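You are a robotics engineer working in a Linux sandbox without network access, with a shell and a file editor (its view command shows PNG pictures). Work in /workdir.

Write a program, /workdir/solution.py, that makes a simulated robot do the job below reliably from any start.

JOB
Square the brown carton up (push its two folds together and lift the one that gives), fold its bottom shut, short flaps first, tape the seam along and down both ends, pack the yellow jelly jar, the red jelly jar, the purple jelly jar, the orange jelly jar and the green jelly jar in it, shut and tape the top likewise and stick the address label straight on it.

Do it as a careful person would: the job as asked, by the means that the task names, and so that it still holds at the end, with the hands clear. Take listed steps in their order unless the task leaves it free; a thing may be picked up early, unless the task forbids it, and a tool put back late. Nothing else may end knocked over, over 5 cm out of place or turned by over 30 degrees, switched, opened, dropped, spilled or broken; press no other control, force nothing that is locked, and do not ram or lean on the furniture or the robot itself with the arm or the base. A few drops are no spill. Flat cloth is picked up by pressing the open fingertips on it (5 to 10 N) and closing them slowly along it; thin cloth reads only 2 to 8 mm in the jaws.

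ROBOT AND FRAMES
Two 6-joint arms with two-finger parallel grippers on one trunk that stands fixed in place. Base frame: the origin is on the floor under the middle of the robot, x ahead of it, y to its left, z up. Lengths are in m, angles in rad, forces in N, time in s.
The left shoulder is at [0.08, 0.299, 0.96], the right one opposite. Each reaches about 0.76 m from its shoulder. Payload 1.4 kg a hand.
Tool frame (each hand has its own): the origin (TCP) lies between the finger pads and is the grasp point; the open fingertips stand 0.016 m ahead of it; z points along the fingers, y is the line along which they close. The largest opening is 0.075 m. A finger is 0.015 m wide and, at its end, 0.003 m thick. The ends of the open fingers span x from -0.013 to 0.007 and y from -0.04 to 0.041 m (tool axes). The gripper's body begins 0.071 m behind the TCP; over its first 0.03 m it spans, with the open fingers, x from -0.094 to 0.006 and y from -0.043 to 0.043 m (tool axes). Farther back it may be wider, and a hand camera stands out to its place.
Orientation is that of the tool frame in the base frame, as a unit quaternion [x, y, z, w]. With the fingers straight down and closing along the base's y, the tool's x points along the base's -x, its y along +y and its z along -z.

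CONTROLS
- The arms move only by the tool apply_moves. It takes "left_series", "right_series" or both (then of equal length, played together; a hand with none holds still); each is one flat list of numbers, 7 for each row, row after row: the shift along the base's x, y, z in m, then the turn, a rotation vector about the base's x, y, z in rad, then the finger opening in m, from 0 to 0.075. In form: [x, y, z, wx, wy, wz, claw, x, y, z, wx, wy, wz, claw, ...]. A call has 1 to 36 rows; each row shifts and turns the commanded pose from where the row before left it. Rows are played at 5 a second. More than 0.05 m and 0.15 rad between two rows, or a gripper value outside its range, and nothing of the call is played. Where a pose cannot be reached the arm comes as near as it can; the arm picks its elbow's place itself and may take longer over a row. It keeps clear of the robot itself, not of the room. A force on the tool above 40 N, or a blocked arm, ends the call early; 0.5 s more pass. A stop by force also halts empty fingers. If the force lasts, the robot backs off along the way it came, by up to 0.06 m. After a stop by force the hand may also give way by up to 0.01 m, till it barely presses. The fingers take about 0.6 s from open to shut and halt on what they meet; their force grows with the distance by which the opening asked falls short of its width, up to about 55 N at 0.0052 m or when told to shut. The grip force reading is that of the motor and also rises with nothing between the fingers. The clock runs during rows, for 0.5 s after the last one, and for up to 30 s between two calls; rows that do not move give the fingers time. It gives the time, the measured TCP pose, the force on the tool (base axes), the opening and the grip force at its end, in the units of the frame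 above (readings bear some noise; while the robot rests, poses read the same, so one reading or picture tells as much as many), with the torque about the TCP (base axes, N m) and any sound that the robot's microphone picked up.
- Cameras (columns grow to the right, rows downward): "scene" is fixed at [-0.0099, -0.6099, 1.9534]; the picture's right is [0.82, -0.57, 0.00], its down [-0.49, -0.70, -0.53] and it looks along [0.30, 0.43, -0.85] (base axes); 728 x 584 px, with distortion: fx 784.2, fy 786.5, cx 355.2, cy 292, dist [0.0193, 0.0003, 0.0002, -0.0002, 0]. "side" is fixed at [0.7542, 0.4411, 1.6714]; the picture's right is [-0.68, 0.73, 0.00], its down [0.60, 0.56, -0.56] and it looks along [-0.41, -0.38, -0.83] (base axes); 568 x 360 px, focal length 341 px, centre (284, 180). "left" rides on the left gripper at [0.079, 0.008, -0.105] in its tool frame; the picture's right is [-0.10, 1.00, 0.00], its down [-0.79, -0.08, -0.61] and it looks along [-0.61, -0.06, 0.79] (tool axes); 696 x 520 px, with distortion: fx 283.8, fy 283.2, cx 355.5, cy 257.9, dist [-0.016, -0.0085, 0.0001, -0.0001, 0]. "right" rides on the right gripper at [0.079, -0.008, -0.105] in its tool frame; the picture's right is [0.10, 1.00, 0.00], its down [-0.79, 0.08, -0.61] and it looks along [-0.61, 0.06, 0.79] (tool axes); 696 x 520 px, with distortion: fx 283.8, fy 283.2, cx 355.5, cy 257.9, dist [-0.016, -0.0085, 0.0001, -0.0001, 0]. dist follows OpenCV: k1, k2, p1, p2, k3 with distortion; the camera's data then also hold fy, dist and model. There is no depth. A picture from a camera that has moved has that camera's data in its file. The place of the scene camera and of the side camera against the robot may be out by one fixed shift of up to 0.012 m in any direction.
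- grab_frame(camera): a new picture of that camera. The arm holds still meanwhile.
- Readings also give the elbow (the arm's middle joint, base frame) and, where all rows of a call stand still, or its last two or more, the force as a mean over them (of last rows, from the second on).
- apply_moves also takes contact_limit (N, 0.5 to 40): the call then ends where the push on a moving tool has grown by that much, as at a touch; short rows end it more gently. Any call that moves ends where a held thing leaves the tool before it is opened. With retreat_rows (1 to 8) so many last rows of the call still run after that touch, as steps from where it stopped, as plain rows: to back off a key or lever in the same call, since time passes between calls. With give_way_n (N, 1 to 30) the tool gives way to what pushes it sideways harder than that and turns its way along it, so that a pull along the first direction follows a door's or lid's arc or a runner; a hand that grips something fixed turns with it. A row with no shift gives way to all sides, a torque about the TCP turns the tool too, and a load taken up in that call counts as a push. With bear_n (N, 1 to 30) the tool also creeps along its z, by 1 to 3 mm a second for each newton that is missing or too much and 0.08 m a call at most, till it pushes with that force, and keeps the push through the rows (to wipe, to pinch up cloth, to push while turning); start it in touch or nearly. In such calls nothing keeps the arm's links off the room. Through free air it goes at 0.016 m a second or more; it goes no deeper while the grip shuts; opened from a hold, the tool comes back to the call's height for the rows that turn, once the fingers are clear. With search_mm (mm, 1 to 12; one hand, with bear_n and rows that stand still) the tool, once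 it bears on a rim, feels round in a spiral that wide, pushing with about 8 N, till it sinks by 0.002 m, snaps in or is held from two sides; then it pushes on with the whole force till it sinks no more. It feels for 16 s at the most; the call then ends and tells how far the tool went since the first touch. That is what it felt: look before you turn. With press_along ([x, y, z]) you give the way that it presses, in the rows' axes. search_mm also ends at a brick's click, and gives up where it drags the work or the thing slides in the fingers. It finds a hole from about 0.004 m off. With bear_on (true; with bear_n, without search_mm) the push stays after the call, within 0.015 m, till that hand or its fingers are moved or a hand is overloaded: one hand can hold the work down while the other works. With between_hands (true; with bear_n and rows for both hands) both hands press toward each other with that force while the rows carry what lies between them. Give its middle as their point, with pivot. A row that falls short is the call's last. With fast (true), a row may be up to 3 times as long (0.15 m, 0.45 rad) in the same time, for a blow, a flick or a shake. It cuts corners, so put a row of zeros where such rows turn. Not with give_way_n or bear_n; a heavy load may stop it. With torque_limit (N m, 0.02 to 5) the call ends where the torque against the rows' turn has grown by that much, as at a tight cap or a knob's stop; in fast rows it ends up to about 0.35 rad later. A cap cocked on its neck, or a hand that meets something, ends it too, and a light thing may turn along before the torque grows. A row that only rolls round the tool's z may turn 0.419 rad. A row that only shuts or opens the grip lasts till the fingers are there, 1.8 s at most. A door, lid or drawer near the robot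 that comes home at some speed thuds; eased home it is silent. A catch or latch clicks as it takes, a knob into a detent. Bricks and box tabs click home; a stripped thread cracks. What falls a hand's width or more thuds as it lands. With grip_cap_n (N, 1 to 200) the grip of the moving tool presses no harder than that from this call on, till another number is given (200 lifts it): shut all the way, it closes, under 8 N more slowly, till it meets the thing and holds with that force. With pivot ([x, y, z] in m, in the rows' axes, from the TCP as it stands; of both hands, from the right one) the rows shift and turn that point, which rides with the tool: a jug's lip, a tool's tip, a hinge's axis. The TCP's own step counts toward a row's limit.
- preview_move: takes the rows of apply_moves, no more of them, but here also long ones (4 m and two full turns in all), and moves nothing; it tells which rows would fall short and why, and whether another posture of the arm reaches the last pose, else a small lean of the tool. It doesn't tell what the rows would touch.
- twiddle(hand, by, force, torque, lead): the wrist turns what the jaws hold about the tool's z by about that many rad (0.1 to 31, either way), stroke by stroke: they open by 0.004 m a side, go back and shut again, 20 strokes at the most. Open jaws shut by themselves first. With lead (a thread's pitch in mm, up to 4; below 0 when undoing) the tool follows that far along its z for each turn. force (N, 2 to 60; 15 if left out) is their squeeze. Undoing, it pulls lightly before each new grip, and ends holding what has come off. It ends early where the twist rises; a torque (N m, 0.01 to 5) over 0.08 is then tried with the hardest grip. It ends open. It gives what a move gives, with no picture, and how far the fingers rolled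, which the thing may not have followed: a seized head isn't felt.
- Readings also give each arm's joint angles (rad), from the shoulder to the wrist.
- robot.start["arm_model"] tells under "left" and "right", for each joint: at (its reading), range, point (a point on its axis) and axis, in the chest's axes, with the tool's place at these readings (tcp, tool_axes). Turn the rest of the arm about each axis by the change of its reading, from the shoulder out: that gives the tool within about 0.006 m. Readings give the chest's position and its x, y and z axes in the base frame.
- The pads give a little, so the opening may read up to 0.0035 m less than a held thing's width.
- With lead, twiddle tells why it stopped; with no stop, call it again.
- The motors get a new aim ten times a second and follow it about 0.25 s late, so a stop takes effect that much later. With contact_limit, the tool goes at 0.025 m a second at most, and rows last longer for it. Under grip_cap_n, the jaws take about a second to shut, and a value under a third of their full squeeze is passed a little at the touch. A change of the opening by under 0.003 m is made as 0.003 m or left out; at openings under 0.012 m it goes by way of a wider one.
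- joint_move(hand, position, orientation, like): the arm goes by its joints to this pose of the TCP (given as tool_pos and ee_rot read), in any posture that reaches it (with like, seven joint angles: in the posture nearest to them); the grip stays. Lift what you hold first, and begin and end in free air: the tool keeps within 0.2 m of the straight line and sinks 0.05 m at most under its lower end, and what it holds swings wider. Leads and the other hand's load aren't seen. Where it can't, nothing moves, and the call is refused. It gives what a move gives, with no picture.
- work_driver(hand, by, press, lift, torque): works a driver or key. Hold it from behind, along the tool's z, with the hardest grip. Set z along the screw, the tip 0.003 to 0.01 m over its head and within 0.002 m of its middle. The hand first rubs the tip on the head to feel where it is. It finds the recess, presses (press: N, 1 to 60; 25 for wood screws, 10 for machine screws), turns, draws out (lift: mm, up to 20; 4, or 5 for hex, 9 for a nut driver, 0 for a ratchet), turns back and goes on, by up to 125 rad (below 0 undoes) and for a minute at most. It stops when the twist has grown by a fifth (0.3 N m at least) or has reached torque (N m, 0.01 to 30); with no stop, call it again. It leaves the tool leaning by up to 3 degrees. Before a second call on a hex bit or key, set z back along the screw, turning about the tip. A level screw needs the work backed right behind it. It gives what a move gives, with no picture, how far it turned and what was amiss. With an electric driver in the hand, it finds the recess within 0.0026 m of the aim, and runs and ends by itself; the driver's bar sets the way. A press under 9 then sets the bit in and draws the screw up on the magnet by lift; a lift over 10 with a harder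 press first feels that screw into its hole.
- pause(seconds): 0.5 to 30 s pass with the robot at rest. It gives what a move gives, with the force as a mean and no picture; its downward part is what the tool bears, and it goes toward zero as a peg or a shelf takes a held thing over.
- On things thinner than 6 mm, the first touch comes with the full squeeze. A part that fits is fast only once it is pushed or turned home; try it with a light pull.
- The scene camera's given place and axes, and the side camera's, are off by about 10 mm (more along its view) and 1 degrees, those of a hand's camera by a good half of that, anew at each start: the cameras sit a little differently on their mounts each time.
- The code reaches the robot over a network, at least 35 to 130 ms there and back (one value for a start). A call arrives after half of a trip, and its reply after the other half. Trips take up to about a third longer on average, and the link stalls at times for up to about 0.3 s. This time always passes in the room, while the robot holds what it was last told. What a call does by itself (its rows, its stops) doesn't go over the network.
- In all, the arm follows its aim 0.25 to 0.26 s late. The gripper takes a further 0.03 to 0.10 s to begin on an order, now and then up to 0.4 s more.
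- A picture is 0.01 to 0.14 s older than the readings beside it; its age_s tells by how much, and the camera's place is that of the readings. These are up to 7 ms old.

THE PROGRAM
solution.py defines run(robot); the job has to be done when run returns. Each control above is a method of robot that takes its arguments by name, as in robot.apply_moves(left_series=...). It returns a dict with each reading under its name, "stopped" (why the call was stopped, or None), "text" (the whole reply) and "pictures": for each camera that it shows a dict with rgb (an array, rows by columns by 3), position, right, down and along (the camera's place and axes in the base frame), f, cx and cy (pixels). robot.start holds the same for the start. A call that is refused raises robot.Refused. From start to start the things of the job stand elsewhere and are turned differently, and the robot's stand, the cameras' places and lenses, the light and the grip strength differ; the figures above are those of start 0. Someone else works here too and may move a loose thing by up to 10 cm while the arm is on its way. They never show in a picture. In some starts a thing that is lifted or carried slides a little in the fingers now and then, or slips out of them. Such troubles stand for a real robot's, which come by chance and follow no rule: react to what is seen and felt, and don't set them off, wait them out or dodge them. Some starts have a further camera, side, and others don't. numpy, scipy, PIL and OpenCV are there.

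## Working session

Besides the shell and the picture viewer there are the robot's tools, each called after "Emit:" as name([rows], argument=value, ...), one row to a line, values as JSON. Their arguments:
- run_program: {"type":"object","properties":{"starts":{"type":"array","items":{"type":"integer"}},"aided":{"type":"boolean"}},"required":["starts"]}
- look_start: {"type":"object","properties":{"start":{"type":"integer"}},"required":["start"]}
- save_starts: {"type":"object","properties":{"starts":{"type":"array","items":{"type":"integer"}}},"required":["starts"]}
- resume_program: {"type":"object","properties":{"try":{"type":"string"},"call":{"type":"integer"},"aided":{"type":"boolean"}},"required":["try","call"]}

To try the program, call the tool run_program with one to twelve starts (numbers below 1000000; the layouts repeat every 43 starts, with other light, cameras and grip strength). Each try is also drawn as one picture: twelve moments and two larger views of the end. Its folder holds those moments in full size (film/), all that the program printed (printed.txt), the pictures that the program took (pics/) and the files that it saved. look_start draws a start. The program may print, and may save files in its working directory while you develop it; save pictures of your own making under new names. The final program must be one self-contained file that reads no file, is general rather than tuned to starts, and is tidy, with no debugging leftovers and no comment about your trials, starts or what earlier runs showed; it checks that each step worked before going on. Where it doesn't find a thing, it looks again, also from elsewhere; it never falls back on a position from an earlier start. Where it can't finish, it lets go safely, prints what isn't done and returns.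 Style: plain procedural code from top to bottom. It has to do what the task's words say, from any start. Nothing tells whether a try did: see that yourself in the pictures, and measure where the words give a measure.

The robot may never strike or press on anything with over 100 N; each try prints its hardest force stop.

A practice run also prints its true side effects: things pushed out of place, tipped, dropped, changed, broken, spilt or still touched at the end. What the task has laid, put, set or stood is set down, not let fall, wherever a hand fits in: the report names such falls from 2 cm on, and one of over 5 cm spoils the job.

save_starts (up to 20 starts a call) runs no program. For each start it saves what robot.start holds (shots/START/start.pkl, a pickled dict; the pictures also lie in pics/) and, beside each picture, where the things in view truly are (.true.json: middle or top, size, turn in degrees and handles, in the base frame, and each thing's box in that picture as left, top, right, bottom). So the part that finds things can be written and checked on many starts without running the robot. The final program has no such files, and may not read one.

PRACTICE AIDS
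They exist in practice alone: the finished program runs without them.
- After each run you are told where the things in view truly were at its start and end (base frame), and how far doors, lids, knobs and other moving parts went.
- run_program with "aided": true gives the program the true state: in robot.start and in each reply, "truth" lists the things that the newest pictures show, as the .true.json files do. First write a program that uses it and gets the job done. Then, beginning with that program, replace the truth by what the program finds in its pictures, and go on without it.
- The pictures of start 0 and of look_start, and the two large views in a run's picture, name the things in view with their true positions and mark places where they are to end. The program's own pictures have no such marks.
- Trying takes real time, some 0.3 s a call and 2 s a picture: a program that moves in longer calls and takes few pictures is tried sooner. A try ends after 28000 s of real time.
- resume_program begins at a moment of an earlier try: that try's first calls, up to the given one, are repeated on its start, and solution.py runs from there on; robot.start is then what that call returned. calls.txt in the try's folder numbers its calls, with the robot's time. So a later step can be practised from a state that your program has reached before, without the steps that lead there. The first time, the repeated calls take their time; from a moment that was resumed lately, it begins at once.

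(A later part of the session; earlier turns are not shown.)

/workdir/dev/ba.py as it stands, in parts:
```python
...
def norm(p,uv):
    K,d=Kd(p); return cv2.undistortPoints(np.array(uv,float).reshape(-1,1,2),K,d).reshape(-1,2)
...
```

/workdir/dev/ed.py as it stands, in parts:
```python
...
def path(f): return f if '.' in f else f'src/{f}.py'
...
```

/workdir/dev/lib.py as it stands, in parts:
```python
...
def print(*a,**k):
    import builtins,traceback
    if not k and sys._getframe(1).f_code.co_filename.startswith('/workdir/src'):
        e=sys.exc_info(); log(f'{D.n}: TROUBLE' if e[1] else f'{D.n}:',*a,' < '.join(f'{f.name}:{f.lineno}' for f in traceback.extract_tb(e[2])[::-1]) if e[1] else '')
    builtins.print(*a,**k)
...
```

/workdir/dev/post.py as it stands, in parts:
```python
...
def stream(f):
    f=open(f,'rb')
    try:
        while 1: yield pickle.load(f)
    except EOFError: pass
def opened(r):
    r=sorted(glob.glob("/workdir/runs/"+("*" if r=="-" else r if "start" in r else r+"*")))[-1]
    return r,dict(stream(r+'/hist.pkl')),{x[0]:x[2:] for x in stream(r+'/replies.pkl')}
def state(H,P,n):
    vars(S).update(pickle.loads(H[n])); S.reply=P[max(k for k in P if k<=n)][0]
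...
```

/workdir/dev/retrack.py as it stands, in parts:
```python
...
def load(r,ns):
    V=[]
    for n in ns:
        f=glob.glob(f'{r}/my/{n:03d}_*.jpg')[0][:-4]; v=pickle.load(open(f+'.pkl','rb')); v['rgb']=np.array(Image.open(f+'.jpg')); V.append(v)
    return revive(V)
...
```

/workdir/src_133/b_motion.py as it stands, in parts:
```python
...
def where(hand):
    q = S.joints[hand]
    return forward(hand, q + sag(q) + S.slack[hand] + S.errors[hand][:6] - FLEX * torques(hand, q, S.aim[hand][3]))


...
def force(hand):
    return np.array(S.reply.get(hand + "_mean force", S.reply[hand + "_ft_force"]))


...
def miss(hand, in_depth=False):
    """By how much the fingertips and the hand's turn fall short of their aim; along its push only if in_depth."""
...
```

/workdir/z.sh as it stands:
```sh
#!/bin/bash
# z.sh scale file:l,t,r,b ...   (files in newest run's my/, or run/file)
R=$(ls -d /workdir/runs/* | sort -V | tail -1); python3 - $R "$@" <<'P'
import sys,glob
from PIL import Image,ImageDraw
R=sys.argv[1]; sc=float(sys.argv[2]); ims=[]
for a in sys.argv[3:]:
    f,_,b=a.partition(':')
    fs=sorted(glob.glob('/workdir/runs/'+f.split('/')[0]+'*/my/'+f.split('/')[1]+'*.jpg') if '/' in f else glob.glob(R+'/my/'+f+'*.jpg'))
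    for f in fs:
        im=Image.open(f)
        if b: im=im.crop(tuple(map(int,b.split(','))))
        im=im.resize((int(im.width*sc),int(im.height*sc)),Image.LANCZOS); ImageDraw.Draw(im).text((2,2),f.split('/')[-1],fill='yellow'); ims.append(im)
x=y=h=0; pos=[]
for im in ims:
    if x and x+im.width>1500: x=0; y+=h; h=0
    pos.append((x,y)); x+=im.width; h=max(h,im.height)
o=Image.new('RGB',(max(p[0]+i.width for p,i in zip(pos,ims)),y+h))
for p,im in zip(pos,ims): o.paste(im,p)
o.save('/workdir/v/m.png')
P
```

View /workdir/v/m.png

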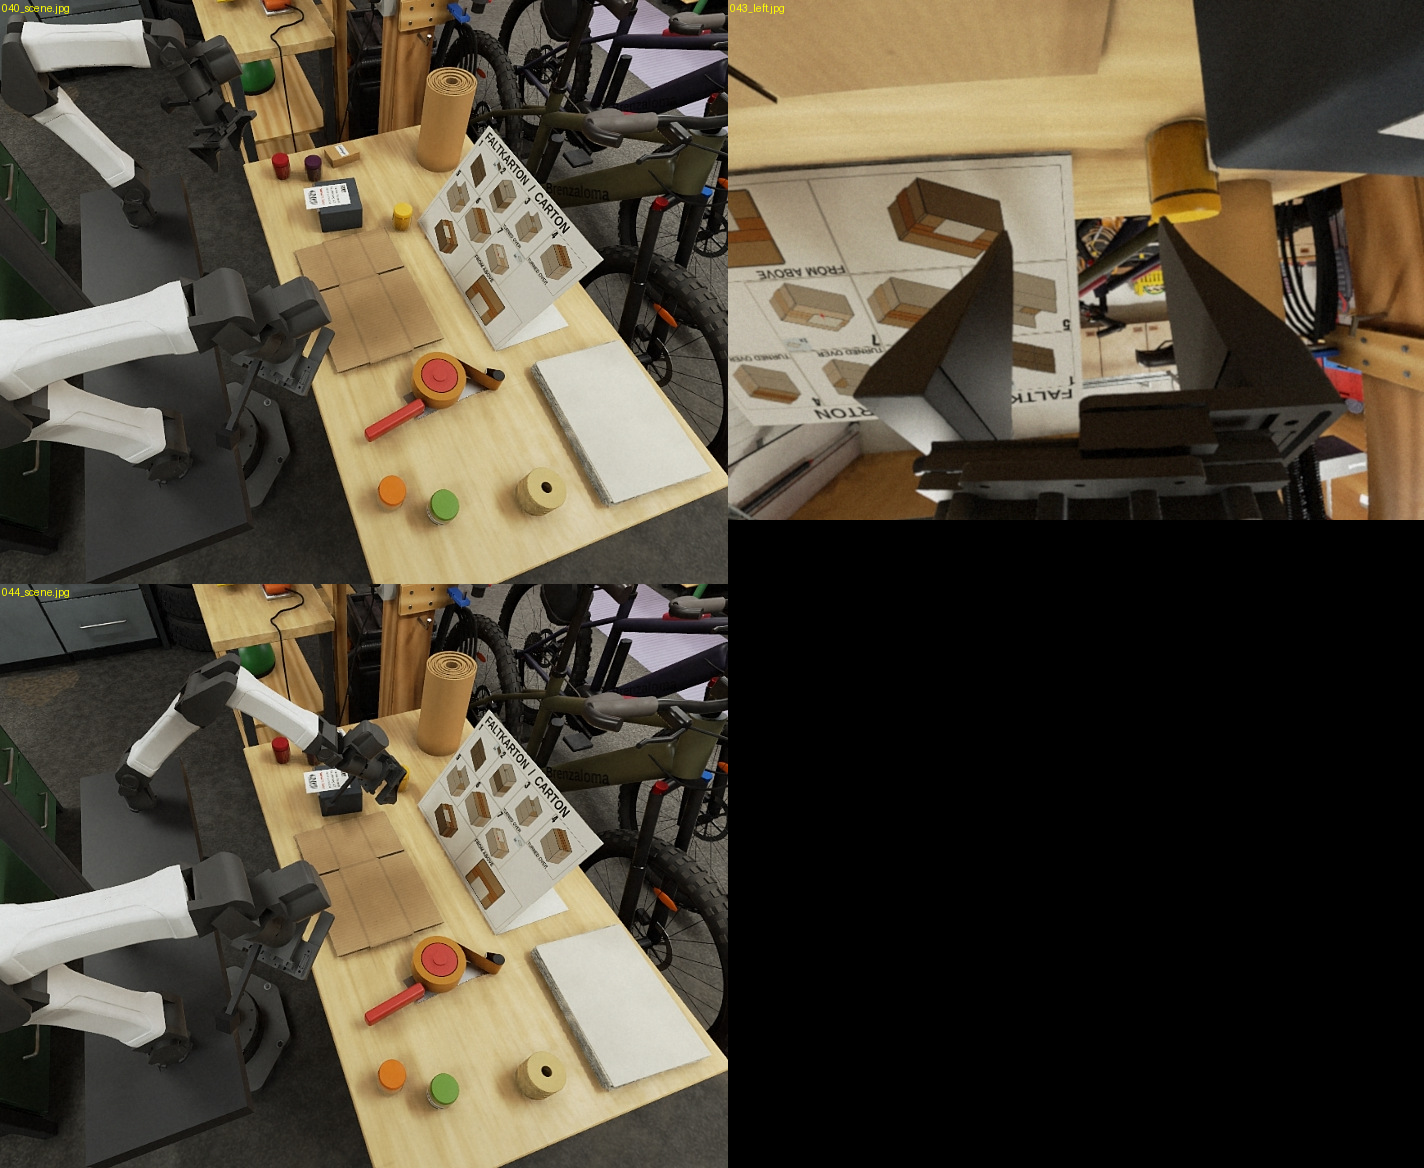

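```bash
cd /workdir; cat dev/quick.py dev/allq.py; cat > /tmp/t.py <<'E'
import json,glob
for k in range(43):
    o={}
    for f in sorted(glob.glob(f'/workdir/shots/{k}/pics/*.true.json')):
        T=json.load(open(f)); T=T if isinstance(T,list) else T.get('things',T)
        o.update({t['name']:t for t in T})
    if k==0: print(list(o))
    print(k,*[n[0]+'(%.2f,%.2f)'%tuple((t.get('centre') or t.get('top'))[:2]) for n,t in o.items() if 'jar' in n and (t.get('centre') or t.get('top'))[0]>0.56], '|', *[n[:6]+'(%.2f,%.2f)'%tuple((t.get('centre') or t.get('top'))[:2])+str(t.get('yaw')) for n,t in o.items() if 'dispenser' in n or 'gun' in n])
E
python3 /tmp/t.py
```

```text
"teleporting stand-in: checks only the waypoints. quick(body) -> {function.hand: [reserve, robot gap, table gap, things gap]}"
import sys,os; os.makedirs('/tmp/dry/my',exist_ok=True); os.chdir('/tmp/dry')
sys.path.insert(0,'/workdir/dev'); import lib; from lib import *
class F: start=pickle.load(open('/workdir/shots/17/start.pkl','rb'))
W={}
def record(h,w,r):
    f=sys._getframe(2)
    while f.f_code.co_name in('move','move_both','push_with','shift','<listcomp>','together','ease','close','roll','fold','unfold','set_down','let_go_of_flap','pinch_flap','travel'): f=f.f_back
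    g=pose_balls(h,w); m=W.setdefault(f.f_code.co_name[:14]+'.'+h[0],[9]*5)
    for j,x in enumerate((r if r<-1e-6 else reserve(h,*w[:2]),gaps(g,ROBOT_BOXES).min(),gaps(g,[slab(S.table)]).min(),gaps(g,thing_boxes(*S.ignore)).min(),gaps(g,[],other_arm(h)).min())): m[j]=min(m[j],x)
def move_both(paths,speed=0,**k):
    S.heard+='rip'
    for h,p in paths.items():
        for w in p:
            if w is not S.aim[h]: w0=w; w=lib.reachable(h,w); record(h,w,-np.linalg.norm(rotvec(w[1]@w0[1].T)))
            S.aim[h]=w
def travel(h,w,**k): move_both({h:[lib.reachable(h,w) if S.grip[h] and S.grip[h].name in JARS else w]})
no=lambda *a,**k:None; PIN_=set()
for k,v in dict(move_both=move_both,travel=travel,where=lambda h:S.aim[h][:2],settle=no,see_carton=lambda *a:0,note=no,holds=lambda *a:True,holds_flap=lambda h:h in PIN_,whiteness=lambda v,p,R:float(p[2]>0.83),tape_missing=lambda h:lib.look_from(h,*END_VIEW[h]) and False,see_gun=no,see_thing=lambda *a:True,look=no,
                follow_carton=lambda v,b,*a:(b,0.7+b.skew*1e-3),tsum=no,herr=no,terr=no).items(): setattr(lib,k,v)
_pin=lib.pin_lip; lib.pin_lip=lambda *a:_pin(*a) or True
_where=where; _close,_letgo,_check=lib.close,lib.let_go_of_flap,lib.check_flap
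def close(h):
    _close(h)
    if sys._getframe(1).f_code.co_name=='pinch_flap': PIN_.add(h)
lib.close=close; lib.let_go_of_flap=lambda h:(PIN_.discard(h),_letgo(h)); lib.check_flap=lambda h:PIN_.add(h); lib.tip_in=lambda b,h:(S.aim[h][0]+S.aim[h][1]@TIP-b.middle)@b.axes; lib.miss=lambda *a:np.zeros(6); lib.force=lambda h:0*EZ; S.views=[]
def reset(table=0.734):
    lib.where=_where; begin(F); lib.where=lambda h:S.aim[h][:2]; S.table=table; S.reply=dict(S.reply,heard='rip snap'); S.ignore=(); W.clear(); PIN_.clear()
    S.aim={h:(*rest_pose(h),WIDE,NO_PUSH) for h in HANDS}
def report(r=-0.04,R=-0.01,T=-0.002,B=0.0,O=-0.005):
    return ' '.join(f"{f}[{'r%.2f '%m[0]*int(m[0]<r)}{'R%.0f '%(m[1]*1e3)*int(m[1]<R)}{'T%.0f '%(m[2]*1e3)*int(m[2]<T)}{'B%.0f '%(m[3]*1e3)*int(m[3]<B)}{'O%.0f'%(m[4]*1e3)*int(m[4]<O and f[:5]!='hand_')}]".replace(' ]',']') for f,m in W.items() if m[0]<r or m[1]<R or m[2]<T or m[3]<B or m[4]<O and f[:5]!='hand_')
def run(code): exec(code,vars(lib))
"allq.py [layouts] : the whole job on the teleporting stand-in, for each layout"
from quick import *
from layouts import layout
lib.truth=lambda *a:[]
NAMES=pickle.load(open('/workdir/cache/jarnames.pk','rb'))
def setup(s):
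    reset(); b,gun,l,J=layout(s); S.box=b
    S.things[GUN]=thing(GUN,*gun); S.things[LABEL]=thing(LABEL,vec(*l['centre'][:2],S.table+0.075),rot_z(rad(l['yaw']+90)))
    for n,xy in NAMES[s].items(): S.things[n]=thing(n,vec(*xy[:2],S.table),np.eye(3))
    if os.environ.get('OFF'):
        for h in HANDS: S.errors[h][3:6]=rad(np.random.default_rng(s+100*len(h)).uniform(-5,5,3))
    S.ignore=(); S.reach={h:max(LEAST_TABLE[h],*(SIDE[h]*S.things[n].p[1] for n in JARS)) for h in HANDS}
said=[]
lib.note=lambda *a:said.append(' '.join(str(np.round(x,2)) if not isinstance(x,str) else x for x in a)) if a[0] in('park','room','draw') or a[0]=='place' and a[1]<0.42 or a[0]=='slide' and (any(a[1]) or a[2]<0.5) else 0
if __name__=='__main__':
    body=os.environ.get('BODY') or 'for _t,_f,*_a in STEPS[1:]: _f(*_a)'
    for s in [int(a) for a in sys.argv[1:]] or range(43):
        said.clear(); t=time.time()
        try: setup(s); run(body); e=''
        except Exception as x:
            import traceback; e='FAIL '+repr(x)+traceback.extract_tb(x.__traceback__)[-1].name
        out=[x for x in report().replace('] ',']|').split('|') if x and not re.fullmatch(r'(take_gun|take_jar|put_gun_back|take_label|pack_jar|park_jar)\..\[(T-?\d+ ?)?(B-?\d+)?\]',x)] if (re:=__import__('re')) else 0
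        print(s,'; '.join(said),e,' '.join(out),f'{time.time()-t:.0f}s',flush=True)
['brown carton', 'jelly jar', 'brown carton inside', 'address label', 'brown carton left bottom flap', 'brown carton front bottom flap', 'brown carton left wall', 'label feeder', 'red tape gun', 'brown carton left top flap', 'parcel twine', 'brown carton front top flap']
0 | red ta(0.50,-0.25)5.0
1 | red ta(0.56,-0.43)10.0
2 |
3 j(0.57,-0.49) | red ta(0.54,-0.35)5.0
4 | red ta(0.54,-0.25)9.0
5 | red ta(0.55,-0.23)19.0
6 | red ta(0.54,-0.25)5.0
7 j(0.57,-0.38) | red ta(0.54,-0.24)2.0
8 | red ta(0.54,-0.35)5.0
9 | red ta(0.55,-0.30)11.0
10 | red ta(0.56,-0.27)-4.0
11 | red ta(0.57,-0.37)-6.0
12 | red ta(0.46,-0.25)6.0
13 j(0.57,-0.53) | red ta(0.54,-0.40)5.0
14 | red ta(0.57,-0.30)8.0
15 | red ta(0.56,-0.23)2.0
16 | red ta(0.56,-0.28)12.0
17 | red ta(0.49,-0.30)5.0
18 | red ta(0.51,-0.32)0.0
19 | red ta(0.49,-0.40)5.0
20 | red ta(0.54,-0.35)5.0
21 | red ta(0.54,-0.45)5.0
22 | red ta(0.52,-0.21)10.0
23 | red ta(0.50,-0.27)-5.0
24 |
25 | red ta(0.55,-0.29)-2.0
26 | red ta(0.52,-0.29)5.0
27 | red ta(0.57,-0.30)-5.0
28 | red ta(0.54,-0.40)5.0
29 | red ta(0.59,-0.48)-10.0
30 | red ta(0.54,-0.23)5.0
31 j(0.57,-0.39) | red ta(0.52,-0.23)3.0
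32 | red ta(0.59,-0.28)11.0
33 | red ta(0.54,-0.35)5.0
34 | red ta(0.48,-0.21)11.0
35 j(0.56,-0.64) | red ta(0.54,-0.47)4.0
36 | red ta(0.54,-0.41)-1.0
37 | red ta(0.55,-0.28)4.0
38 | red ta(0.54,-0.25)5.0
39 | red ta(0.57,-0.32)-4.0
40 |
41 | red ta(0.54,-0.30)5.0
42 j(0.59,-0.49) |
```

```bash
cd /workdir; cat > /tmp/t.py <<'E'
import pickle
N=pickle.load(open('/workdir/cache/jarnames.pk','rb'))
for k in range(43):
    print(k,*[n[0]+'(%.2f,%.2f)'%tuple(xy[:2]) for n,xy in N[k].items()])
E
python3 /tmp/t.py; cat > /tmp/ev.py <<'E'
import sys; sys.path.insert(0,'/workdir/dev')
from post import *
# jumps of things between truth sightings while no hand is near
for r in sorted(glob.glob('/workdir/runs/129*')+glob.glob('/workdir/runs/13*')):
    try: P={x[0]:x[2:] for x in stream(r+'/replies.pkl')}
    except Exception as e: continue
    first={}
    out=[]
    for n in sorted(P):
        if n>200: break
        for t in P[n][0].get('truth',[]):
            if 'centre' in t and ('jar' in t['name'] or t['name'] in('red tape gun','label feeder')):
                nm=t['name']; c=np.array(t['centre'])
                if 'jar' in nm:
                    seen=first.setdefault(nm,[])
                    if n<=41: seen.append(c); continue
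                    if n<70 and c[2]<0.79 and seen and min(np.linalg.norm(c-s) for s in seen)>0.02: out.append((n,nm,c.tolist())); seen.append(c)
                else:
                    if nm in first and np.linalg.norm(c-first[nm])>0.02 and n<150: out.append((n,nm,first[nm].tolist(),c.tolist()))
                    first[nm]=c
    print(r[-12:],out[:3])
E
python3 /tmp/ev.py | cut -c1-220
```

```text
0 y(0.40,0.29) r(0.35,0.45) p(0.46,0.43) o(0.39,-0.45) g(0.49,-0.43)
1 r(0.62,0.28) p(0.45,0.09) o(0.41,-0.59) g(0.51,-0.57) y(0.54,0.26)
2 r(0.37,0.35) p(0.68,0.17) g(0.54,-0.46) y(0.41,0.47) o(0.41,-0.48)
3 y(0.47,0.21) r(0.55,0.40) p(0.42,0.40) o(0.41,-0.49) g(0.57,-0.49)
4 y(0.46,0.36) r(0.38,0.33) p(0.47,0.45) o(0.46,-0.44) g(0.35,-0.41)
5 y(0.49,0.32) p(0.50,0.42) o(0.44,-0.45) g(0.53,-0.47) r(0.39,0.39)
6 y(0.40,0.31) r(0.39,0.49) p(0.43,0.40) o(0.54,-0.38) g(0.37,-0.43)
7 y(0.41,0.32) r(0.51,0.31) p(0.46,0.47) o(0.48,-0.42) g(0.57,-0.38)
8 y(0.49,0.19) r(0.37,0.32) p(0.48,0.39) o(0.36,-0.48) g(0.50,-0.49)
9 y(0.69,0.17) r(0.43,0.47) p(0.52,0.43) o(0.41,-0.46) g(0.48,-0.51)
10 r(0.51,0.50) p(0.39,0.50) o(0.56,-0.43) g(0.43,-0.48) y(0.40,0.30)
11 y(0.49,0.25) r(0.51,0.16) p(0.52,0.40) o(0.42,-0.57) g(0.51,-0.59)
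12 y(0.42,0.28) r(0.33,0.38) p(0.44,0.39) o(0.52,-0.43) g(0.37,-0.50)
13 y(0.44,0.40) r(0.48,0.20) p(0.59,0.33) o(0.41,-0.60) g(0.57,-0.53)
14 y(0.44,0.26) r(0.40,0.47) p(0.58,0.37) o(0.38,-0.47) g(0.52,-0.52)
15 y(0.41,0.30) r(0.43,0.38) p(0.62,0.47) o(0.46,-0.35) g(0.40,-0.45)
16 y(0.48,0.54) r(0.42,0.32) p(0.42,0.43) o(0.41,-0.51) g(0.52,-0.47)
17 y(0.33,0.44) r(0.41,0.34) p(0.43,0.44) o(0.51,-0.43) g(0.37,-0.50)
18 y(0.45,0.47) r(0.39,0.29) p(0.35,0.42) o(0.38,-0.51) g(0.51,-0.45)
19 y(0.47,0.13) r(0.42,0.22) p(0.41,0.33) o(0.31,-0.53) g(0.51,-0.56)
20 y(0.50,0.26) p(0.48,0.43) o(0.40,-0.54) g(0.49,-0.51) r(0.38,0.38)
21 y(0.67,-0.10) r(0.46,0.17) p(0.48,0.09) o(0.54,-0.64) g(0.39,-0.62)
22 y(0.43,0.39) r(0.38,0.31) p(0.54,0.42) o(0.45,-0.35) g(0.42,-0.45)
23 y(0.58,0.44) r(0.49,0.37) p(0.47,0.45) o(0.39,-0.54) g(0.46,-0.40)
24 y(0.44,0.27) r(0.58,0.43) p(0.40,0.36) o(0.37,-0.40) g(0.48,-0.43)
25 y(0.41,0.30) r(0.47,0.46) p(0.64,0.43) o(0.40,-0.41) g(0.44,-0.52)
26 y(0.45,0.22) r(0.40,0.39) p(0.54,0.37) o(0.42,-0.44) g(0.54,-0.57)
27 y(0.39,0.27) r(0.40,0.40) p(0.50,0.50) o(0.41,-0.49) g(0.52,-0.50)
28 y(0.68,0.01) r(0.42,0.35) p(0.51,0.28) o(0.58,-0.57) g(0.45,-0.54)
29 y(0.43,0.25) r(0.39,0.05) p(0.40,0.39) o(0.41,-0.62) g(0.53,-0.63)
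30 y(0.51,0.56) r(0.38,0.36) p(0.51,0.45) o(0.43,-0.36) g(0.51,-0.42)
31 r(0.51,0.56) p(0.46,0.44) o(0.41,-0.47) g(0.57,-0.39) y(0.39,0.31)
32 y(0.43,0.28) r(0.40,0.44) p(0.41,0.53) o(0.48,-0.46) g(0.40,-0.42)
33 y(0.47,0.20) r(0.49,0.29) p(0.43,0.44) o(0.41,-0.46) g(0.45,-0.56)
34 y(0.62,0.21) r(0.36,0.36) p(0.37,0.54) o(0.41,-0.46) g(0.40,-0.37)
35 y(0.68,0.04) r(0.46,0.10) p(0.41,0.29) o(0.49,-0.62) g(0.56,-0.64)
36 y(0.48,0.23) r(0.40,0.43) p(0.50,0.38) o(0.43,-0.59) g(0.52,-0.60)
37 y(0.40,0.56) r(0.40,0.34) p(0.60,0.47) o(0.38,-0.41) g(0.52,-0.40)
38 y(0.42,0.36) r(0.39,0.52) p(0.47,0.47) o(0.55,-0.45) g(0.38,-0.44)
39 y(0.42,0.26) r(0.48,0.36) p(0.49,0.45) o(0.40,-0.54) g(0.46,-0.45)
40 r(0.40,0.50) p(0.57,0.46) o(0.40,-0.39) g(0.56,-0.41) y(0.42,0.31)
41 y(0.51,0.29) r(0.38,0.44) p(0.38,0.29) o(0.38,-0.47) g(0.50,-0.47)
42 y(0.67,0.01) p(0.42,0.29) o(0.57,-0.62) g(0.59,-0.49) r(0.43,0.41)
/129_start53 []
/129_start56 [(54, 'jelly jar', [0.376, 0.309, 0.784])]
/129_start61 []
/129_start65 [(51, 'jelly jar', [0.361, 0.327, 0.785])]
/129_start68 []
/129_start69 [(51, 'jelly jar', [0.348, 0.325, 0.785])]
/129_start70 [(45, 'jelly jar', [0.394, 0.213, 0.773]), (46, 'jelly jar', [0.398, 0.183, 0.773])]
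/129_start71 [(55, 'jelly jar', [0.467, 0.426, 0.786])]
/129_start73 [(45, 'jelly jar', [0.463, 0.4, 0.773]), (55, 'jelly jar', [0.414, 0.38, 0.785])]
/129_start74 []
/129_start75 []
/129_start76 [(52, 'jelly jar', [0.372, 0.317, 0.783])]
/130_start53 []
/130_start56 [(52, 'jelly jar', [0.377, 0.309, 0.786])]
/130_start61 [(51, 'jelly jar', [0.382, 0.307, 0.787])]
/130_start74 []
/130_start75 []
/130_start76 [(53, 'jelly jar', [0.37, 0.316, 0.784])]
/130_start79 [(51, 'jelly jar', [0.432, 0.309, 0.786])]
/130_start80 []
/130_start82 [(51, 'jelly jar', [0.378, 0.32, 0.785])]
/130_start83 []
/130_start84 []
/130_start85 [(52, 'jelly jar', [0.485, 0.348, 0.783])]
133_start105 [(51, 'jelly jar', [0.483, 0.4, 0.788]), (67, 'jelly jar', [0.384, 0.402, 0.786])]
133_start109 [(101, 'label feeder', [0.612, 0.248, 0.777], [0.639, 0.255, 0.777])]
133_start115 [(51, 'jelly jar', [0.357, 0.314, 0.786]), (67, 'jelly jar', [0.455, 0.317, 0.787])]
133_start120 [(76, 'red tape gun', [0.485, -0.212, 0.769], [0.51, -0.209, 0.769])]
133_start121 [(51, 'jelly jar', [0.399, 0.311, 0.786])]
133_start124 []
133_start126 [(55, 'jelly jar', [0.418, 0.323, 0.786])]
/133_start86 [(51, 'jelly jar', [0.407, 0.309, 0.786])]
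/133_start87 [(51, 'jelly jar', [0.436, 0.308, 0.787]), (61, 'jelly jar', [0.499, 0.22, 0.773]), (62, 'jelly jar', [0.475, 0.192, 0.773])]
/133_start88 []
/133_start89 [(51, 'jelly jar', [0.455, 0.304, 0.786])]
/133_start95 [(45, 'jelly jar', [0.71, 0.25, 0.773])]
```

```bash
cd /workdir; sed -n 1,60p runs/133_start109/log.txt | cut -c1-170 | awk '/STEP 2/{exit} {print}'; sed -n 1,40p runs/133_start120/log.txt | cut -c1-170 | awk '/STEP 2/{exit} {print}'; ./z.sh 0.68 133_start109/040_scene 133_start109/0[5-9][0-9]_scene 133_start120/040_scene 133_start120/0[5-8][0-9]_scene
```

```text
/workdir/runs/133_start109 7e272678
0: STEP 0 finding the things 0 0
40: survey 0.69 0.95 0.85 0.88 1.03 1.14 1.0 1.18 0.8 [ 2 -1 0 1 0 -4] [ 1 0 0 -2 2 2]
40: t2m resid [1. 1. 1. 2. 1. 1.]
40: STEP 1 squaring the carton up 62 187
40: slide [ 0. -0.1 -33.5] 0.3
46: see 0.76 (0.382,0.075) t1 y-68 s2 [0 0 0 0] | err[2 1 2] y0.4 s0 t0 rw2
58: see 0.72 (0.398,0.029) t1 y-82 s2 [0 0 0 0] | err[2 1 1] y0.1 s0 t0 rw2
58: slide [ 0.1 -0. -20. ] 0.56
64: see 0.72 (0.395,0.030) t2 y-83 s2 [0 0 0 0] | err[1 2 3] y-0.5 s0 t0 rw2
76: see 0.18 (0.499,0.025) t0 y-99 s2 [0 0 0 0] | err[-22 0 -40] y-27.9 s0 t0
79: see 0.72 (0.455,0.008) t2 y-71 s2 [0 0 0 0] | err[1 2 1] y0.1 s0 t0
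79: slide [ 0. 0. -33.5] 0.71
85: see 0.72 (0.455,0.009) t1 y-72 s2 [0 0 0 0] | err[1 1 1] y-0.1 s0 t0 rw2
97: see 0.16 (0.491,0.022) t2 y-101 s2 [0 0 0 0] | err[-16 2 -33] y-25.8 s-0 t0
100: see 0.74 (0.456,0.011) t2 y-75 s2 [0 0 0 0] | err[2 2 0] y0.8 s0 t0
100: TROUBLE square carton: there is no room to open the carton open_carton:111 < open_up:143 < square_carton:73 < persist:61
112: see 0.76 (0.457,0.012) t1 y-75 s2 [0 0 0 0] | err[2 1 0] y0.9 s0 t0
112: slide [ 0. 0. -30.] 0.64
118: see 0.74 (0.456,0.011) t0 y-75 s2 [0 0 0 0] | err[2 0 1] y0.7 s0 t0 rw2
130: see 0.17 (0.482,0.028) t-0 y-97 s2 [0 0 0 0] | err[-17 0 -28] y-20.3 s0 t0
133: see 0.70 (0.454,0.012) t0 y-76 s2 [0 0 0 0] | err[3 0 -1] y0.6 s-0 t0
133: slide [ 0. 0. -30.] 0.59
139: see 0.75 (0.451,0.012) t2 y-76 s2 [0 0 0 0] | err[2 2 2] y0.4 s-0 t0 rw2
151: see 0.17 (0.504,0.020) t1 y-102 s2 [0 0 0 0] | err[-16 1 -53] y-24.5 s-0 t0
154: see 0.74 (0.449,0.014) t2 y-77 s2 [0 0 0 0] | err[2 2 0] y0.5 s0 t0
154: slide [ 0. 0. -30.] 0.71
160: see 0.74 (0.447,0.015) t1 y-77 s2 [0 0 0 0] | err[1 1 2] y0.1 s0 t0 rw2
172: see 0.17 (0.487,0.030) t0 y-99 s2 [0 0 0 0] | err[-18 0 -36] y-20.6 s-0 t0
175: see 0.72 (0.448,0.016) t1 y-79 s2 [0 0 0 0] | err[1 2 1] y-0.1 s0 t0
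175: TROUBLE square carton: there is no room to open the carton open_carton:111 < open_up:143 < square_carton:73 < persist:61
187: see 0.76 (0.447,0.017) t1 y-79 s2 [0 0 0 0] | err[1 1 1] y-0.2 s0 t0 rw2
187: slide [ 0. 0. -26.5] 0.65
193: see 0.74 (0.446,0.016) t1 y-79 s2 [0 0 0 0] | err[1 1 2] y-0.3 s0 t0 rw2
205: see 0.65 (0.452,0.017) t-0 y-81 s2 [0 0 0 0] | err[0 0 0] y-1.4 s0 t0
205: slide [ 0. -0. -23.5] 0.63
211: see 0.74 (0.449,0.015) t2 y-80 s2 [0 0 0 0] | err[0 2 3] y-0.7 s0 t0 rw2
223: see 0.20 (0.504,0.027) t-2 y-101 s2 [0 0 0 0] | err[-21 -1 -48] y-21.5 s0 t0
226: see 0.72 (0.452,0.015) t1 y-80 s2 [0 0 0 0] | err[0 1 1] y-0.4 s0 t0
226: slide [ -0. 0. -20.] 0.91
232: see 0.73 (0.451,0.014) t2 y-80 s2 [0 0 0 0] | err[0 2 2] y-0.2 s0 t0 rw2
243: see 0.76 (0.414,0.014) t2 y-95 s2 [0 0 0 0] | err[1 2 -1] y0.2 s0 t0 rw2
249: see 0.72 (0.413,0.014) t-0 y-96 s2 [0 0 0 0] | err[1 0 -1] y-0.2 s-0 t0
253: lip 14.915367257388624 [-69.6 88.1 6.5]
258: see 0.71 (0.420,0.011) t0 y-95 s2 [0 0 0 0] | err[2 0 1] y0.1 s-0 t0
265: fold [ -66.3 -116.4 92.8] [-0.8 -6.3 1.7] rb2
266: fold [-64.6 50.4 141.2] [-5.8 -6.5 0.5]
274: see 0.66 (0.427,0.032) t1 y-95 s44 [ 0 0 -1 2] | err[2 1 -2] y0.4 s-1 t0 rw45
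274: see 0.29 (0.419,0.013) t-2 y-102 s2 [4 0 0 0] | err[22 -52 2] y-6.5 s-43 t0 rw45
279: see 0.64 (0.424,0.034) t2 y-95 s45 [1 0 0 3] | err[0 2 1] y0.5 s-0 t0 rw45
279: place 0.4574516708680732 0.0590523334632421 -118
293: see 0.56 (0.454,0.055) t0 y-119 s50 [-3 8 2 -1] | err[0 0 -3] y-0.2 s1 t92 rw50
/workdir/runs/133_start120 c5f39de3
0: STEP 0 finding the things 0 0
40: survey 0.68 0.94 0.62 1.04 1.17 1.22 0.86 0.86 0.77 [0 0 0 0 0 2] [0 0 0 0 0 2]
40: t2m resid [ 6. 5. 7. 1. 2. 18.]
40: STEP 1 squaring the carton up 65 183
40: slide [ 0.1 0.1 16.5] 0.8
46: see 0.70 (0.322,-0.007) t0 y-109 s2 [0 0 0 0] | err[1 0 4] y0.6 s0 t1 rw2
58: see 0.74 (0.413,0.068) t-1 y-93 s2 [0 0 0 0] | err[-1 0 6] y-0.1 s-0 t0 rw2
58: slide [0. 0. 3.5] 0.67
64: see 0.75 (0.413,0.069) t-3 y-93 s2 [0 0 0 0] | err[-1 -2 5] y-0.0 s-0 t0 rw2
74: see 0.74 (0.411,0.069) t-2 y-90 s2 [0 0 0 0] | err[0 -1 4] y0.7 s-0 t0 rw2
74: slide [0. 0. 0.] 1.18
80: see 0.70 (0.413,0.068) t-1 y-90 s2 [0 0 0 0] |
85: lip 14.487499929180414 [-68.6 89. 6.2]
90: see 0.68 (0.419,0.067) t-0 y-91 s2 [0 0 0 0] | err[0 -1 3] y-0.0 s-0 t0
95: fold [ -64.6 -116.6 93.5] [-0.3 -7.9 2.3]
96: fold [-64.8 52.6 143.6] [-2.9 -3. -0.6]
104: see 0.71 (0.419,0.087) t0 y-91 s44 [-1 0 -1 -3] | err[0 0 5] y0.1 s0 t0 rw44
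104: see 0.34 (0.416,0.073) t-1 y-91 s2 [ 2 0 1 -2] | err[14 -50 8] y-0.1 s-42 t0 rw44
109: see 0.70 (0.419,0.087) t1 y-90 s44 [ 0 0 -1 -3] | err[0 1 5] y0.2 s-0 t0 rw44
109: place 0.4585082520980357 0.05948181135951346 -118
123: see 0.58 (0.451,0.058) t0 y-117 s51 [-2 12 3 -2] | err[-2 -5 -2] y1.2 s1 t91 rw50
```

View /workdir/v/m.png

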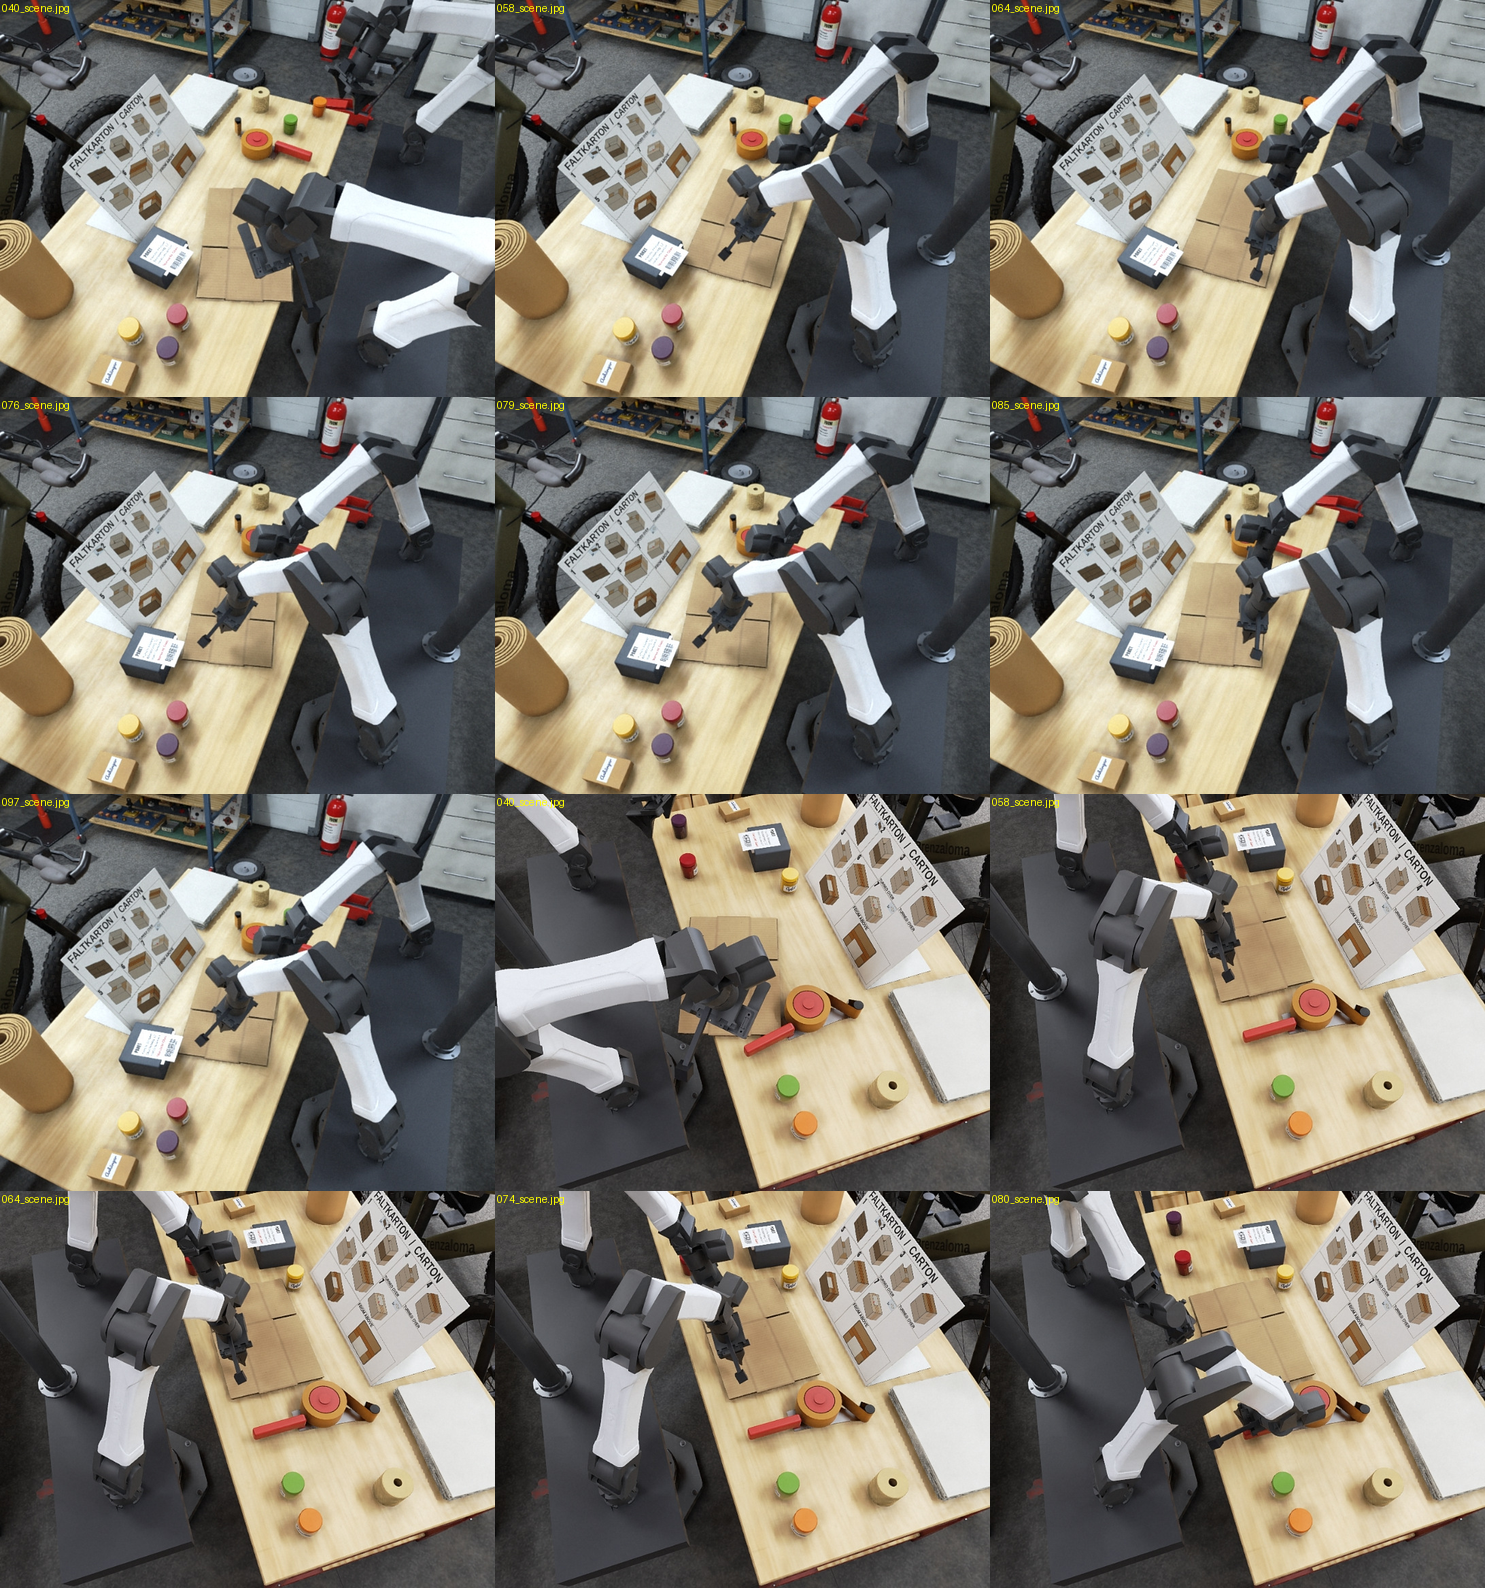

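```bash
cd /workdir; cat > /tmp/t.py <<'E'
import sys; sys.path.insert(0,'/workdir/dev')
from post import *
for run,ns in (('133_start109',range(42,77)),('133_start120',range(40,59))):
  r,H,P=opened(run)
  for n in ns:
    if n not in H or len(P[n])<2 or P[n][1] in('look',): continue
    state(H,P,n)
    tr=[(t['name'][-6:],t.get('centre'),t.get('yaw'),t.get('tilt')) for t in S.reply.get('truth',[]) if t['name'] in('brown carton','red tape gun') or 'feeder' in t['name']]
    print(n,P[n][1][:6],*[f"{h[0]}{(where(h)[0]+where(h)[1]@TIP-(0,0,S.table)).round(3)} e{(-miss(h,True)[:3]*1000).round()} F{force(h).round()}" for h in HANDS],tr)
E
python3 /tmp/t.py | sed 's/  */ /g' | cut -c1-260; grep -n "survey\|t2m" dev/lib.py | cut -c1-260
```

```text
42 travel l[0.318 0.185 0.045] e[ 0. 1. -1.] F[-0. 0. 1.] r[ 0.405 -0.041 0.047] e[-3. -3. 1.] F[-2. -2. 0.] [('carton', [0.405, 0.157, 0.742], -70.0, 0)]
11:def t2m(p): return S.t2m[0]@vec(*p)+S.t2m[1]
18:    if not t or not hasattr(S,'t2m') or 'centre' not in t[0]: return None
19:    c=t2m(t[0]['centre']); k=min((6,9),key=lambda k:np.linalg.norm(b.boxes[k][0]-c))
22:    dy=(b.yaw-t[0]['yaw']-np.degrees(rotvec(S.t2m[0])[2])+90)%180-90; A=rot_z(-rad(dy))@b.axes
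30:    if not hasattr(S,'t2m'): return ''
35:        a,b=(vec(-.1383,.0499,0)-(t2m(t[0]['centre'])-p)@R),(vec(-.232,.033,0)-(t2m(t[0]['handles'][0])-p)@R)
38:    return f(min(((c-t2m(x['centre']))@R for x in t if 'centre' in x),key=np.linalg.norm,default=0*EZ))
85:    pickle.dump(([v['file'] for v in views],box,spread,b,S.reply.get('truth',[]),getattr(S,'t2m',None)),open(f'my/{D.n:03d}_track.pkl','wb'))
105:    fresh(robot); survey()
109:_survey=survey
110:def survey():
112:    try: _survey()
113:    finally: globals()['note']=n0; note('survey',*sc,np.degrees(S.errors[LEFT][:6]).round().astype(int),np.degrees(S.errors[RIGHT][:6]).round().astype(int))
117:        a,b=P-P.mean(0),Q-Q.mean(0); A=rot_z(np.arctan2(np.cross(a,b)[:,2].sum(),(a*b)[:,:2].sum())); S.t2m=(A,Q.mean(0)-A@P.mean(0)); note('t2m resid',(np.linalg.norm(P@A.T+S.t2m[1]-Q,axis=1)*1000).round())
118:STEPS[0]=(STEPS[0][0],survey)Traceback (most recent call last):
  File "/tmp/t.py", line 6, in <module>
    if n not in H or len(P[n])<2 or P[n][1] in('look',): continue
                         ~^^^
KeyError: 43
```

```bash
cd /workdir; sed -i 's/if n not in H or len/if n not in H or n not in P or len/' /tmp/t.py; python3 /tmp/t.py | sed 's/  */ /g;s/\. / /g;s/\[ /[/g' | cut -c1-230; sed -n 105,118p dev/lib.py | cut -c1-330
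```

```text
42 travel l[0.318 0.185 0.045] e[0 1 -1.] F[-0 0 1.] r[0.405 -0.041 0.047] e[-3 -3 1.] F[-2 -2 0.] [('carton', [0.405, 0.157, 0.742], -70.0, 0)]
47 togeth l[0.362 0.151 0.011] e[-59 16 -0.] F[-10 0 18.] r[0.383 -0.092 0.014] e[9 8 3.] F[-0 -0 2.] [('carton', [0.439, 0.102, 0.742], -84.0, 0)]
48 settle l[0.365 0.152 0.011] e[-57 17 -0.] F[-20 1 27.] r[0.379 -0.096 0.014] e[5 4 3.] F[1 1 2.] [('carton', [0.439, 0.102, 0.742], -84.0, 0)]
49 settle l[0.365 0.152 0.011] e[-56 17 0.] F[-16 -2 28.] r[0.375 -0.098 0.013] e[1 2 2.] F[3 2 2.] [('carton', [0.439, 0.102, 0.742], -84.0, 0)]
50 settle l[0.365 0.152 0.01 ] e[-57 17 -1.] F[-15 -0 28.] r[0.374 -0.099 0.013] e[0 1 2.] F[2 2 2.] [('carton', [0.439, 0.102, 0.742], -84.0, 0)]
51 settle l[0.365 0.152 0.011] e[-56 17 -0.] F[-15 0 28.] r[0.374 -0.099 0.013] e[0 1 2.] F[4 1 2.] [('carton', [0.439, 0.102, 0.742], -84.0, 0)]
52 settle l[0.365 0.152 0.011] e[-56 17 -0.] F[-15 0 27.] r[0.374 -0.099 0.013] e[0 1 2.] F[2 1 2.] [('carton', [0.439, 0.102, 0.742], -84.0, 0)]
53 ease l[0.363 0.152 0.011] e[-58 17 0.] F[-10 1 14.] r[0.375 -0.099 0.013] e[1 1 2.] F[-0 -0 2.] [('carton', [0.439, 0.102, 0.742], -84.0, 0)]
54 togeth l[0.418 0.133 0.058] e[-3 -2 -3.] F[2 -1 -2.] r[0.372 -0.101 0.058] e[-2 -1 -3.] F[1 -0 -1.] [('carton', [0.439, 0.102, 0.742], -84.0, 0)]
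59 travel l[0.361 0.151 0.045] e[-0 1 -2.] F[3 -1 -1.] r[0.372 -0.101 0.059] e[-2 -1 -2.] F[-1 0 -0.] [('carton', [0.439, 0.102, 0.742], -84.0, 0)]
60 travel l[0.361 0.151 0.045] e[-0 1 -2.] F[2 0 -0.] r[0.391 -0.088 0.049] e[-2 -0 2.] F[-3 -2 0.] [('carton', [0.439, 0.102, 0.742], -84.0, 0)]
65 togeth l[0.367 0.153 0.009] e[-118 18 -3.] F[-14 -1 21.] r[0.393 -0.092 0.013] e[-40 7 1.] F[-8 1 10.] [('carton', [0.439, 0.102, 0.742], -84.0, 0)]
66 settle l[0.482 0.14 0.013] e[-3 4 1.] F[-3 2 1.] r[0.451 -0.106 0.014] e[18 -7 2.] F[-3 -2 2.] [('carton', [0.492, 0.082, 0.742], -72.0, 0)]
67 settle l[0.511 0.137 0.016] e[26 2 4.] F[0 -1 0.] r[0.45 -0.106 0.013] e[16 -7 1.] F[-0 -2 2.] [('carton', [0.494, 0.081, 0.744], -73.0, 1)]
68 settle l[0.499 0.139 0.015] e[14 4 3.] F[0 0 1.] r[0.44 -0.105 0.012] e[7 -6 0.] F[0 -1 2.] [('carton', [0.484, 0.083, 0.743], -73.0, 1)]
69 settle l[0.49 0.138 0.016] e[5 2 4.] F[2 0 0.] r[0.434 -0.101 0.012] e[1 -2 0.] F[2 -2 0.] [('carton', [0.48, 0.086, 0.744], -73.0, 1)]
70 settle l[0.484 0.135 0.016] e[-0 -1 4.] F[4 -1 -0.] r[0.434 -0.1 0.012] e[1 -1 -0.] F[2 -0 1.] [('carton', [0.48, 0.086, 0.744], -73.0, 1)]
71 ease l[0.484 0.135 0.015] e[-0 -0 3.] F[-2 0 1.] r[0.434 -0.1 0.013] e[1 -1 1.] F[-0 0 0.] [('carton', [0.48, 0.086, 0.743], -73.0, 0)]
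72 togeth l[0.482 0.136 0.056] e[-2 1 -6.] F[-1 0 0.] r[0.434 -0.1 0.059] e[0 -1 -3.] F[-1 0 -1.] [('carton', [0.48, 0.086, 0.742], -73.0, 0)]
41 travel l[0.346 0.118 0.049] e[1 2 3.] F[0 0 2.] r[0.285 -0.276 0.256] e[0 -0 1.] F[-0 1 0.] []
42 travel l[0.346 0.118 0.049] e[1 1 3.] F[1 -0 1.] r[0.266 -0.109 0.049] e[1 0 3.] F[0 -1 2.] []
47 togeth l[0.387 0.206 0.01 ] e[-9 1 -1.] F[-2 0 6.] r[0.367 -0.047 0.013] e[-17 -12 2.] F[-4 -2 9.] [('carton', [0.458, 0.134, 0.742], -94.0, 0)]
48 settle l[0.392 0.207 0.01 ] e[-3 2 -1.] F[-3 -0 6.] r[0.381 -0.043 0.014] e[-3 -9 3.] F[-5 -2 10.] [('carton', [0.466, 0.14, 0.742], -93.0, 0)]
49 settle l[0.393 0.208 0.01 ] e[-3 2 -1.] F[-3 0 8.] r[0.381 -0.043 0.013] e[-3 -8 2.] F[-4 -4 10.] [('carton', [0.466, 0.14, 0.742], -93.0, 0)]
50 settle l[0.392 0.208 0.009] e[-3 3 -2.] F[-3 1 9.] r[0.382 -0.043 0.013] e[-2 -9 2.] F[-2 -3 12.] [('carton', [0.466, 0.14, 0.742], -93.0, 0)]
51 settle l[0.398 0.209 0.009] e[2 4 -2.] F[-4 2 8.] r[0.391 -0.031 0.014] e[7 3 3.] F[-2 -4 8.] [('carton', [0.472, 0.144, 0.742], -92.0, 0)]
52 settle l[0.398 0.209 0.01 ] e[2 4 -1.] F[-3 2 7.] r[0.393 -0.027 0.015] e[8 8 4.] F[-1 -3 7.] [('carton', [0.472, 0.144, 0.742], -92.0, 0)]
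53 ease l[0.397 0.209 0.011] e[1 4 -0.] F[1 0 -1.] r[0.39 -0.033 0.014] e[6 2 3.] F[-2 -2 1.] [('carton', [0.472, 0.143, 0.742], -92.0, 0)]
54 togeth l[0.396 0.208 0.059] e[0 3 -2.] F[0 0 -2.] r[0.386 -0.037 0.059] e[2 -3 -2.] F[-0 -0 -2.] [('carton', [0.472, 0.143, 0.742], -92.0, 0)]
    fresh(robot); survey()
def fresh(robot):
    key=hashlib.md5(repr([robot.start['left_tool_pos'],robot.start['right_tool_pos'],robot.start['pictures']['left']['f']]).encode()).hexdigest()[:8]
    S.cache=f'/workdir/cache/{key}.pkl'; log(os.getcwd(),key)
_survey=survey
def survey():
    T0=S.robot.start.get('truth',[]); n0=note; sc=[]; globals()['note']=lambda *a:sc.append(a[1])
    try: _survey()
    finally: globals()['note']=n0; note('survey',*sc,np.degrees(S.errors[LEFT][:6]).round().astype(int),np.degrees(S.errors[RIGHT][:6]).round().astype(int))
    P=np.array([t['centre'] for t in T0 if t['name'] in('jelly jar','address label') and 'centre' in t])
    if len(P)>2:
        M=np.array([t.p+EZ*0.032*(n!=LABEL) for n,t in S.things.items() if n!=GUN]); Q=M[cdist(P,M).argmin(1)]
        a,b=P-P.mean(0),Q-Q.mean(0); A=rot_z(np.arctan2(np.cross(a,b)[:,2].sum(),(a*b)[:,:2].sum())); S.t2m=(A,Q.mean(0)-A@P.mean(0)); note('t2m resid',(np.linalg.norm(P@A.T+S.t2m[1]-Q,axis=1)*1000).round())
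STEPS[0]=(STEPS[0][0],survey)
```

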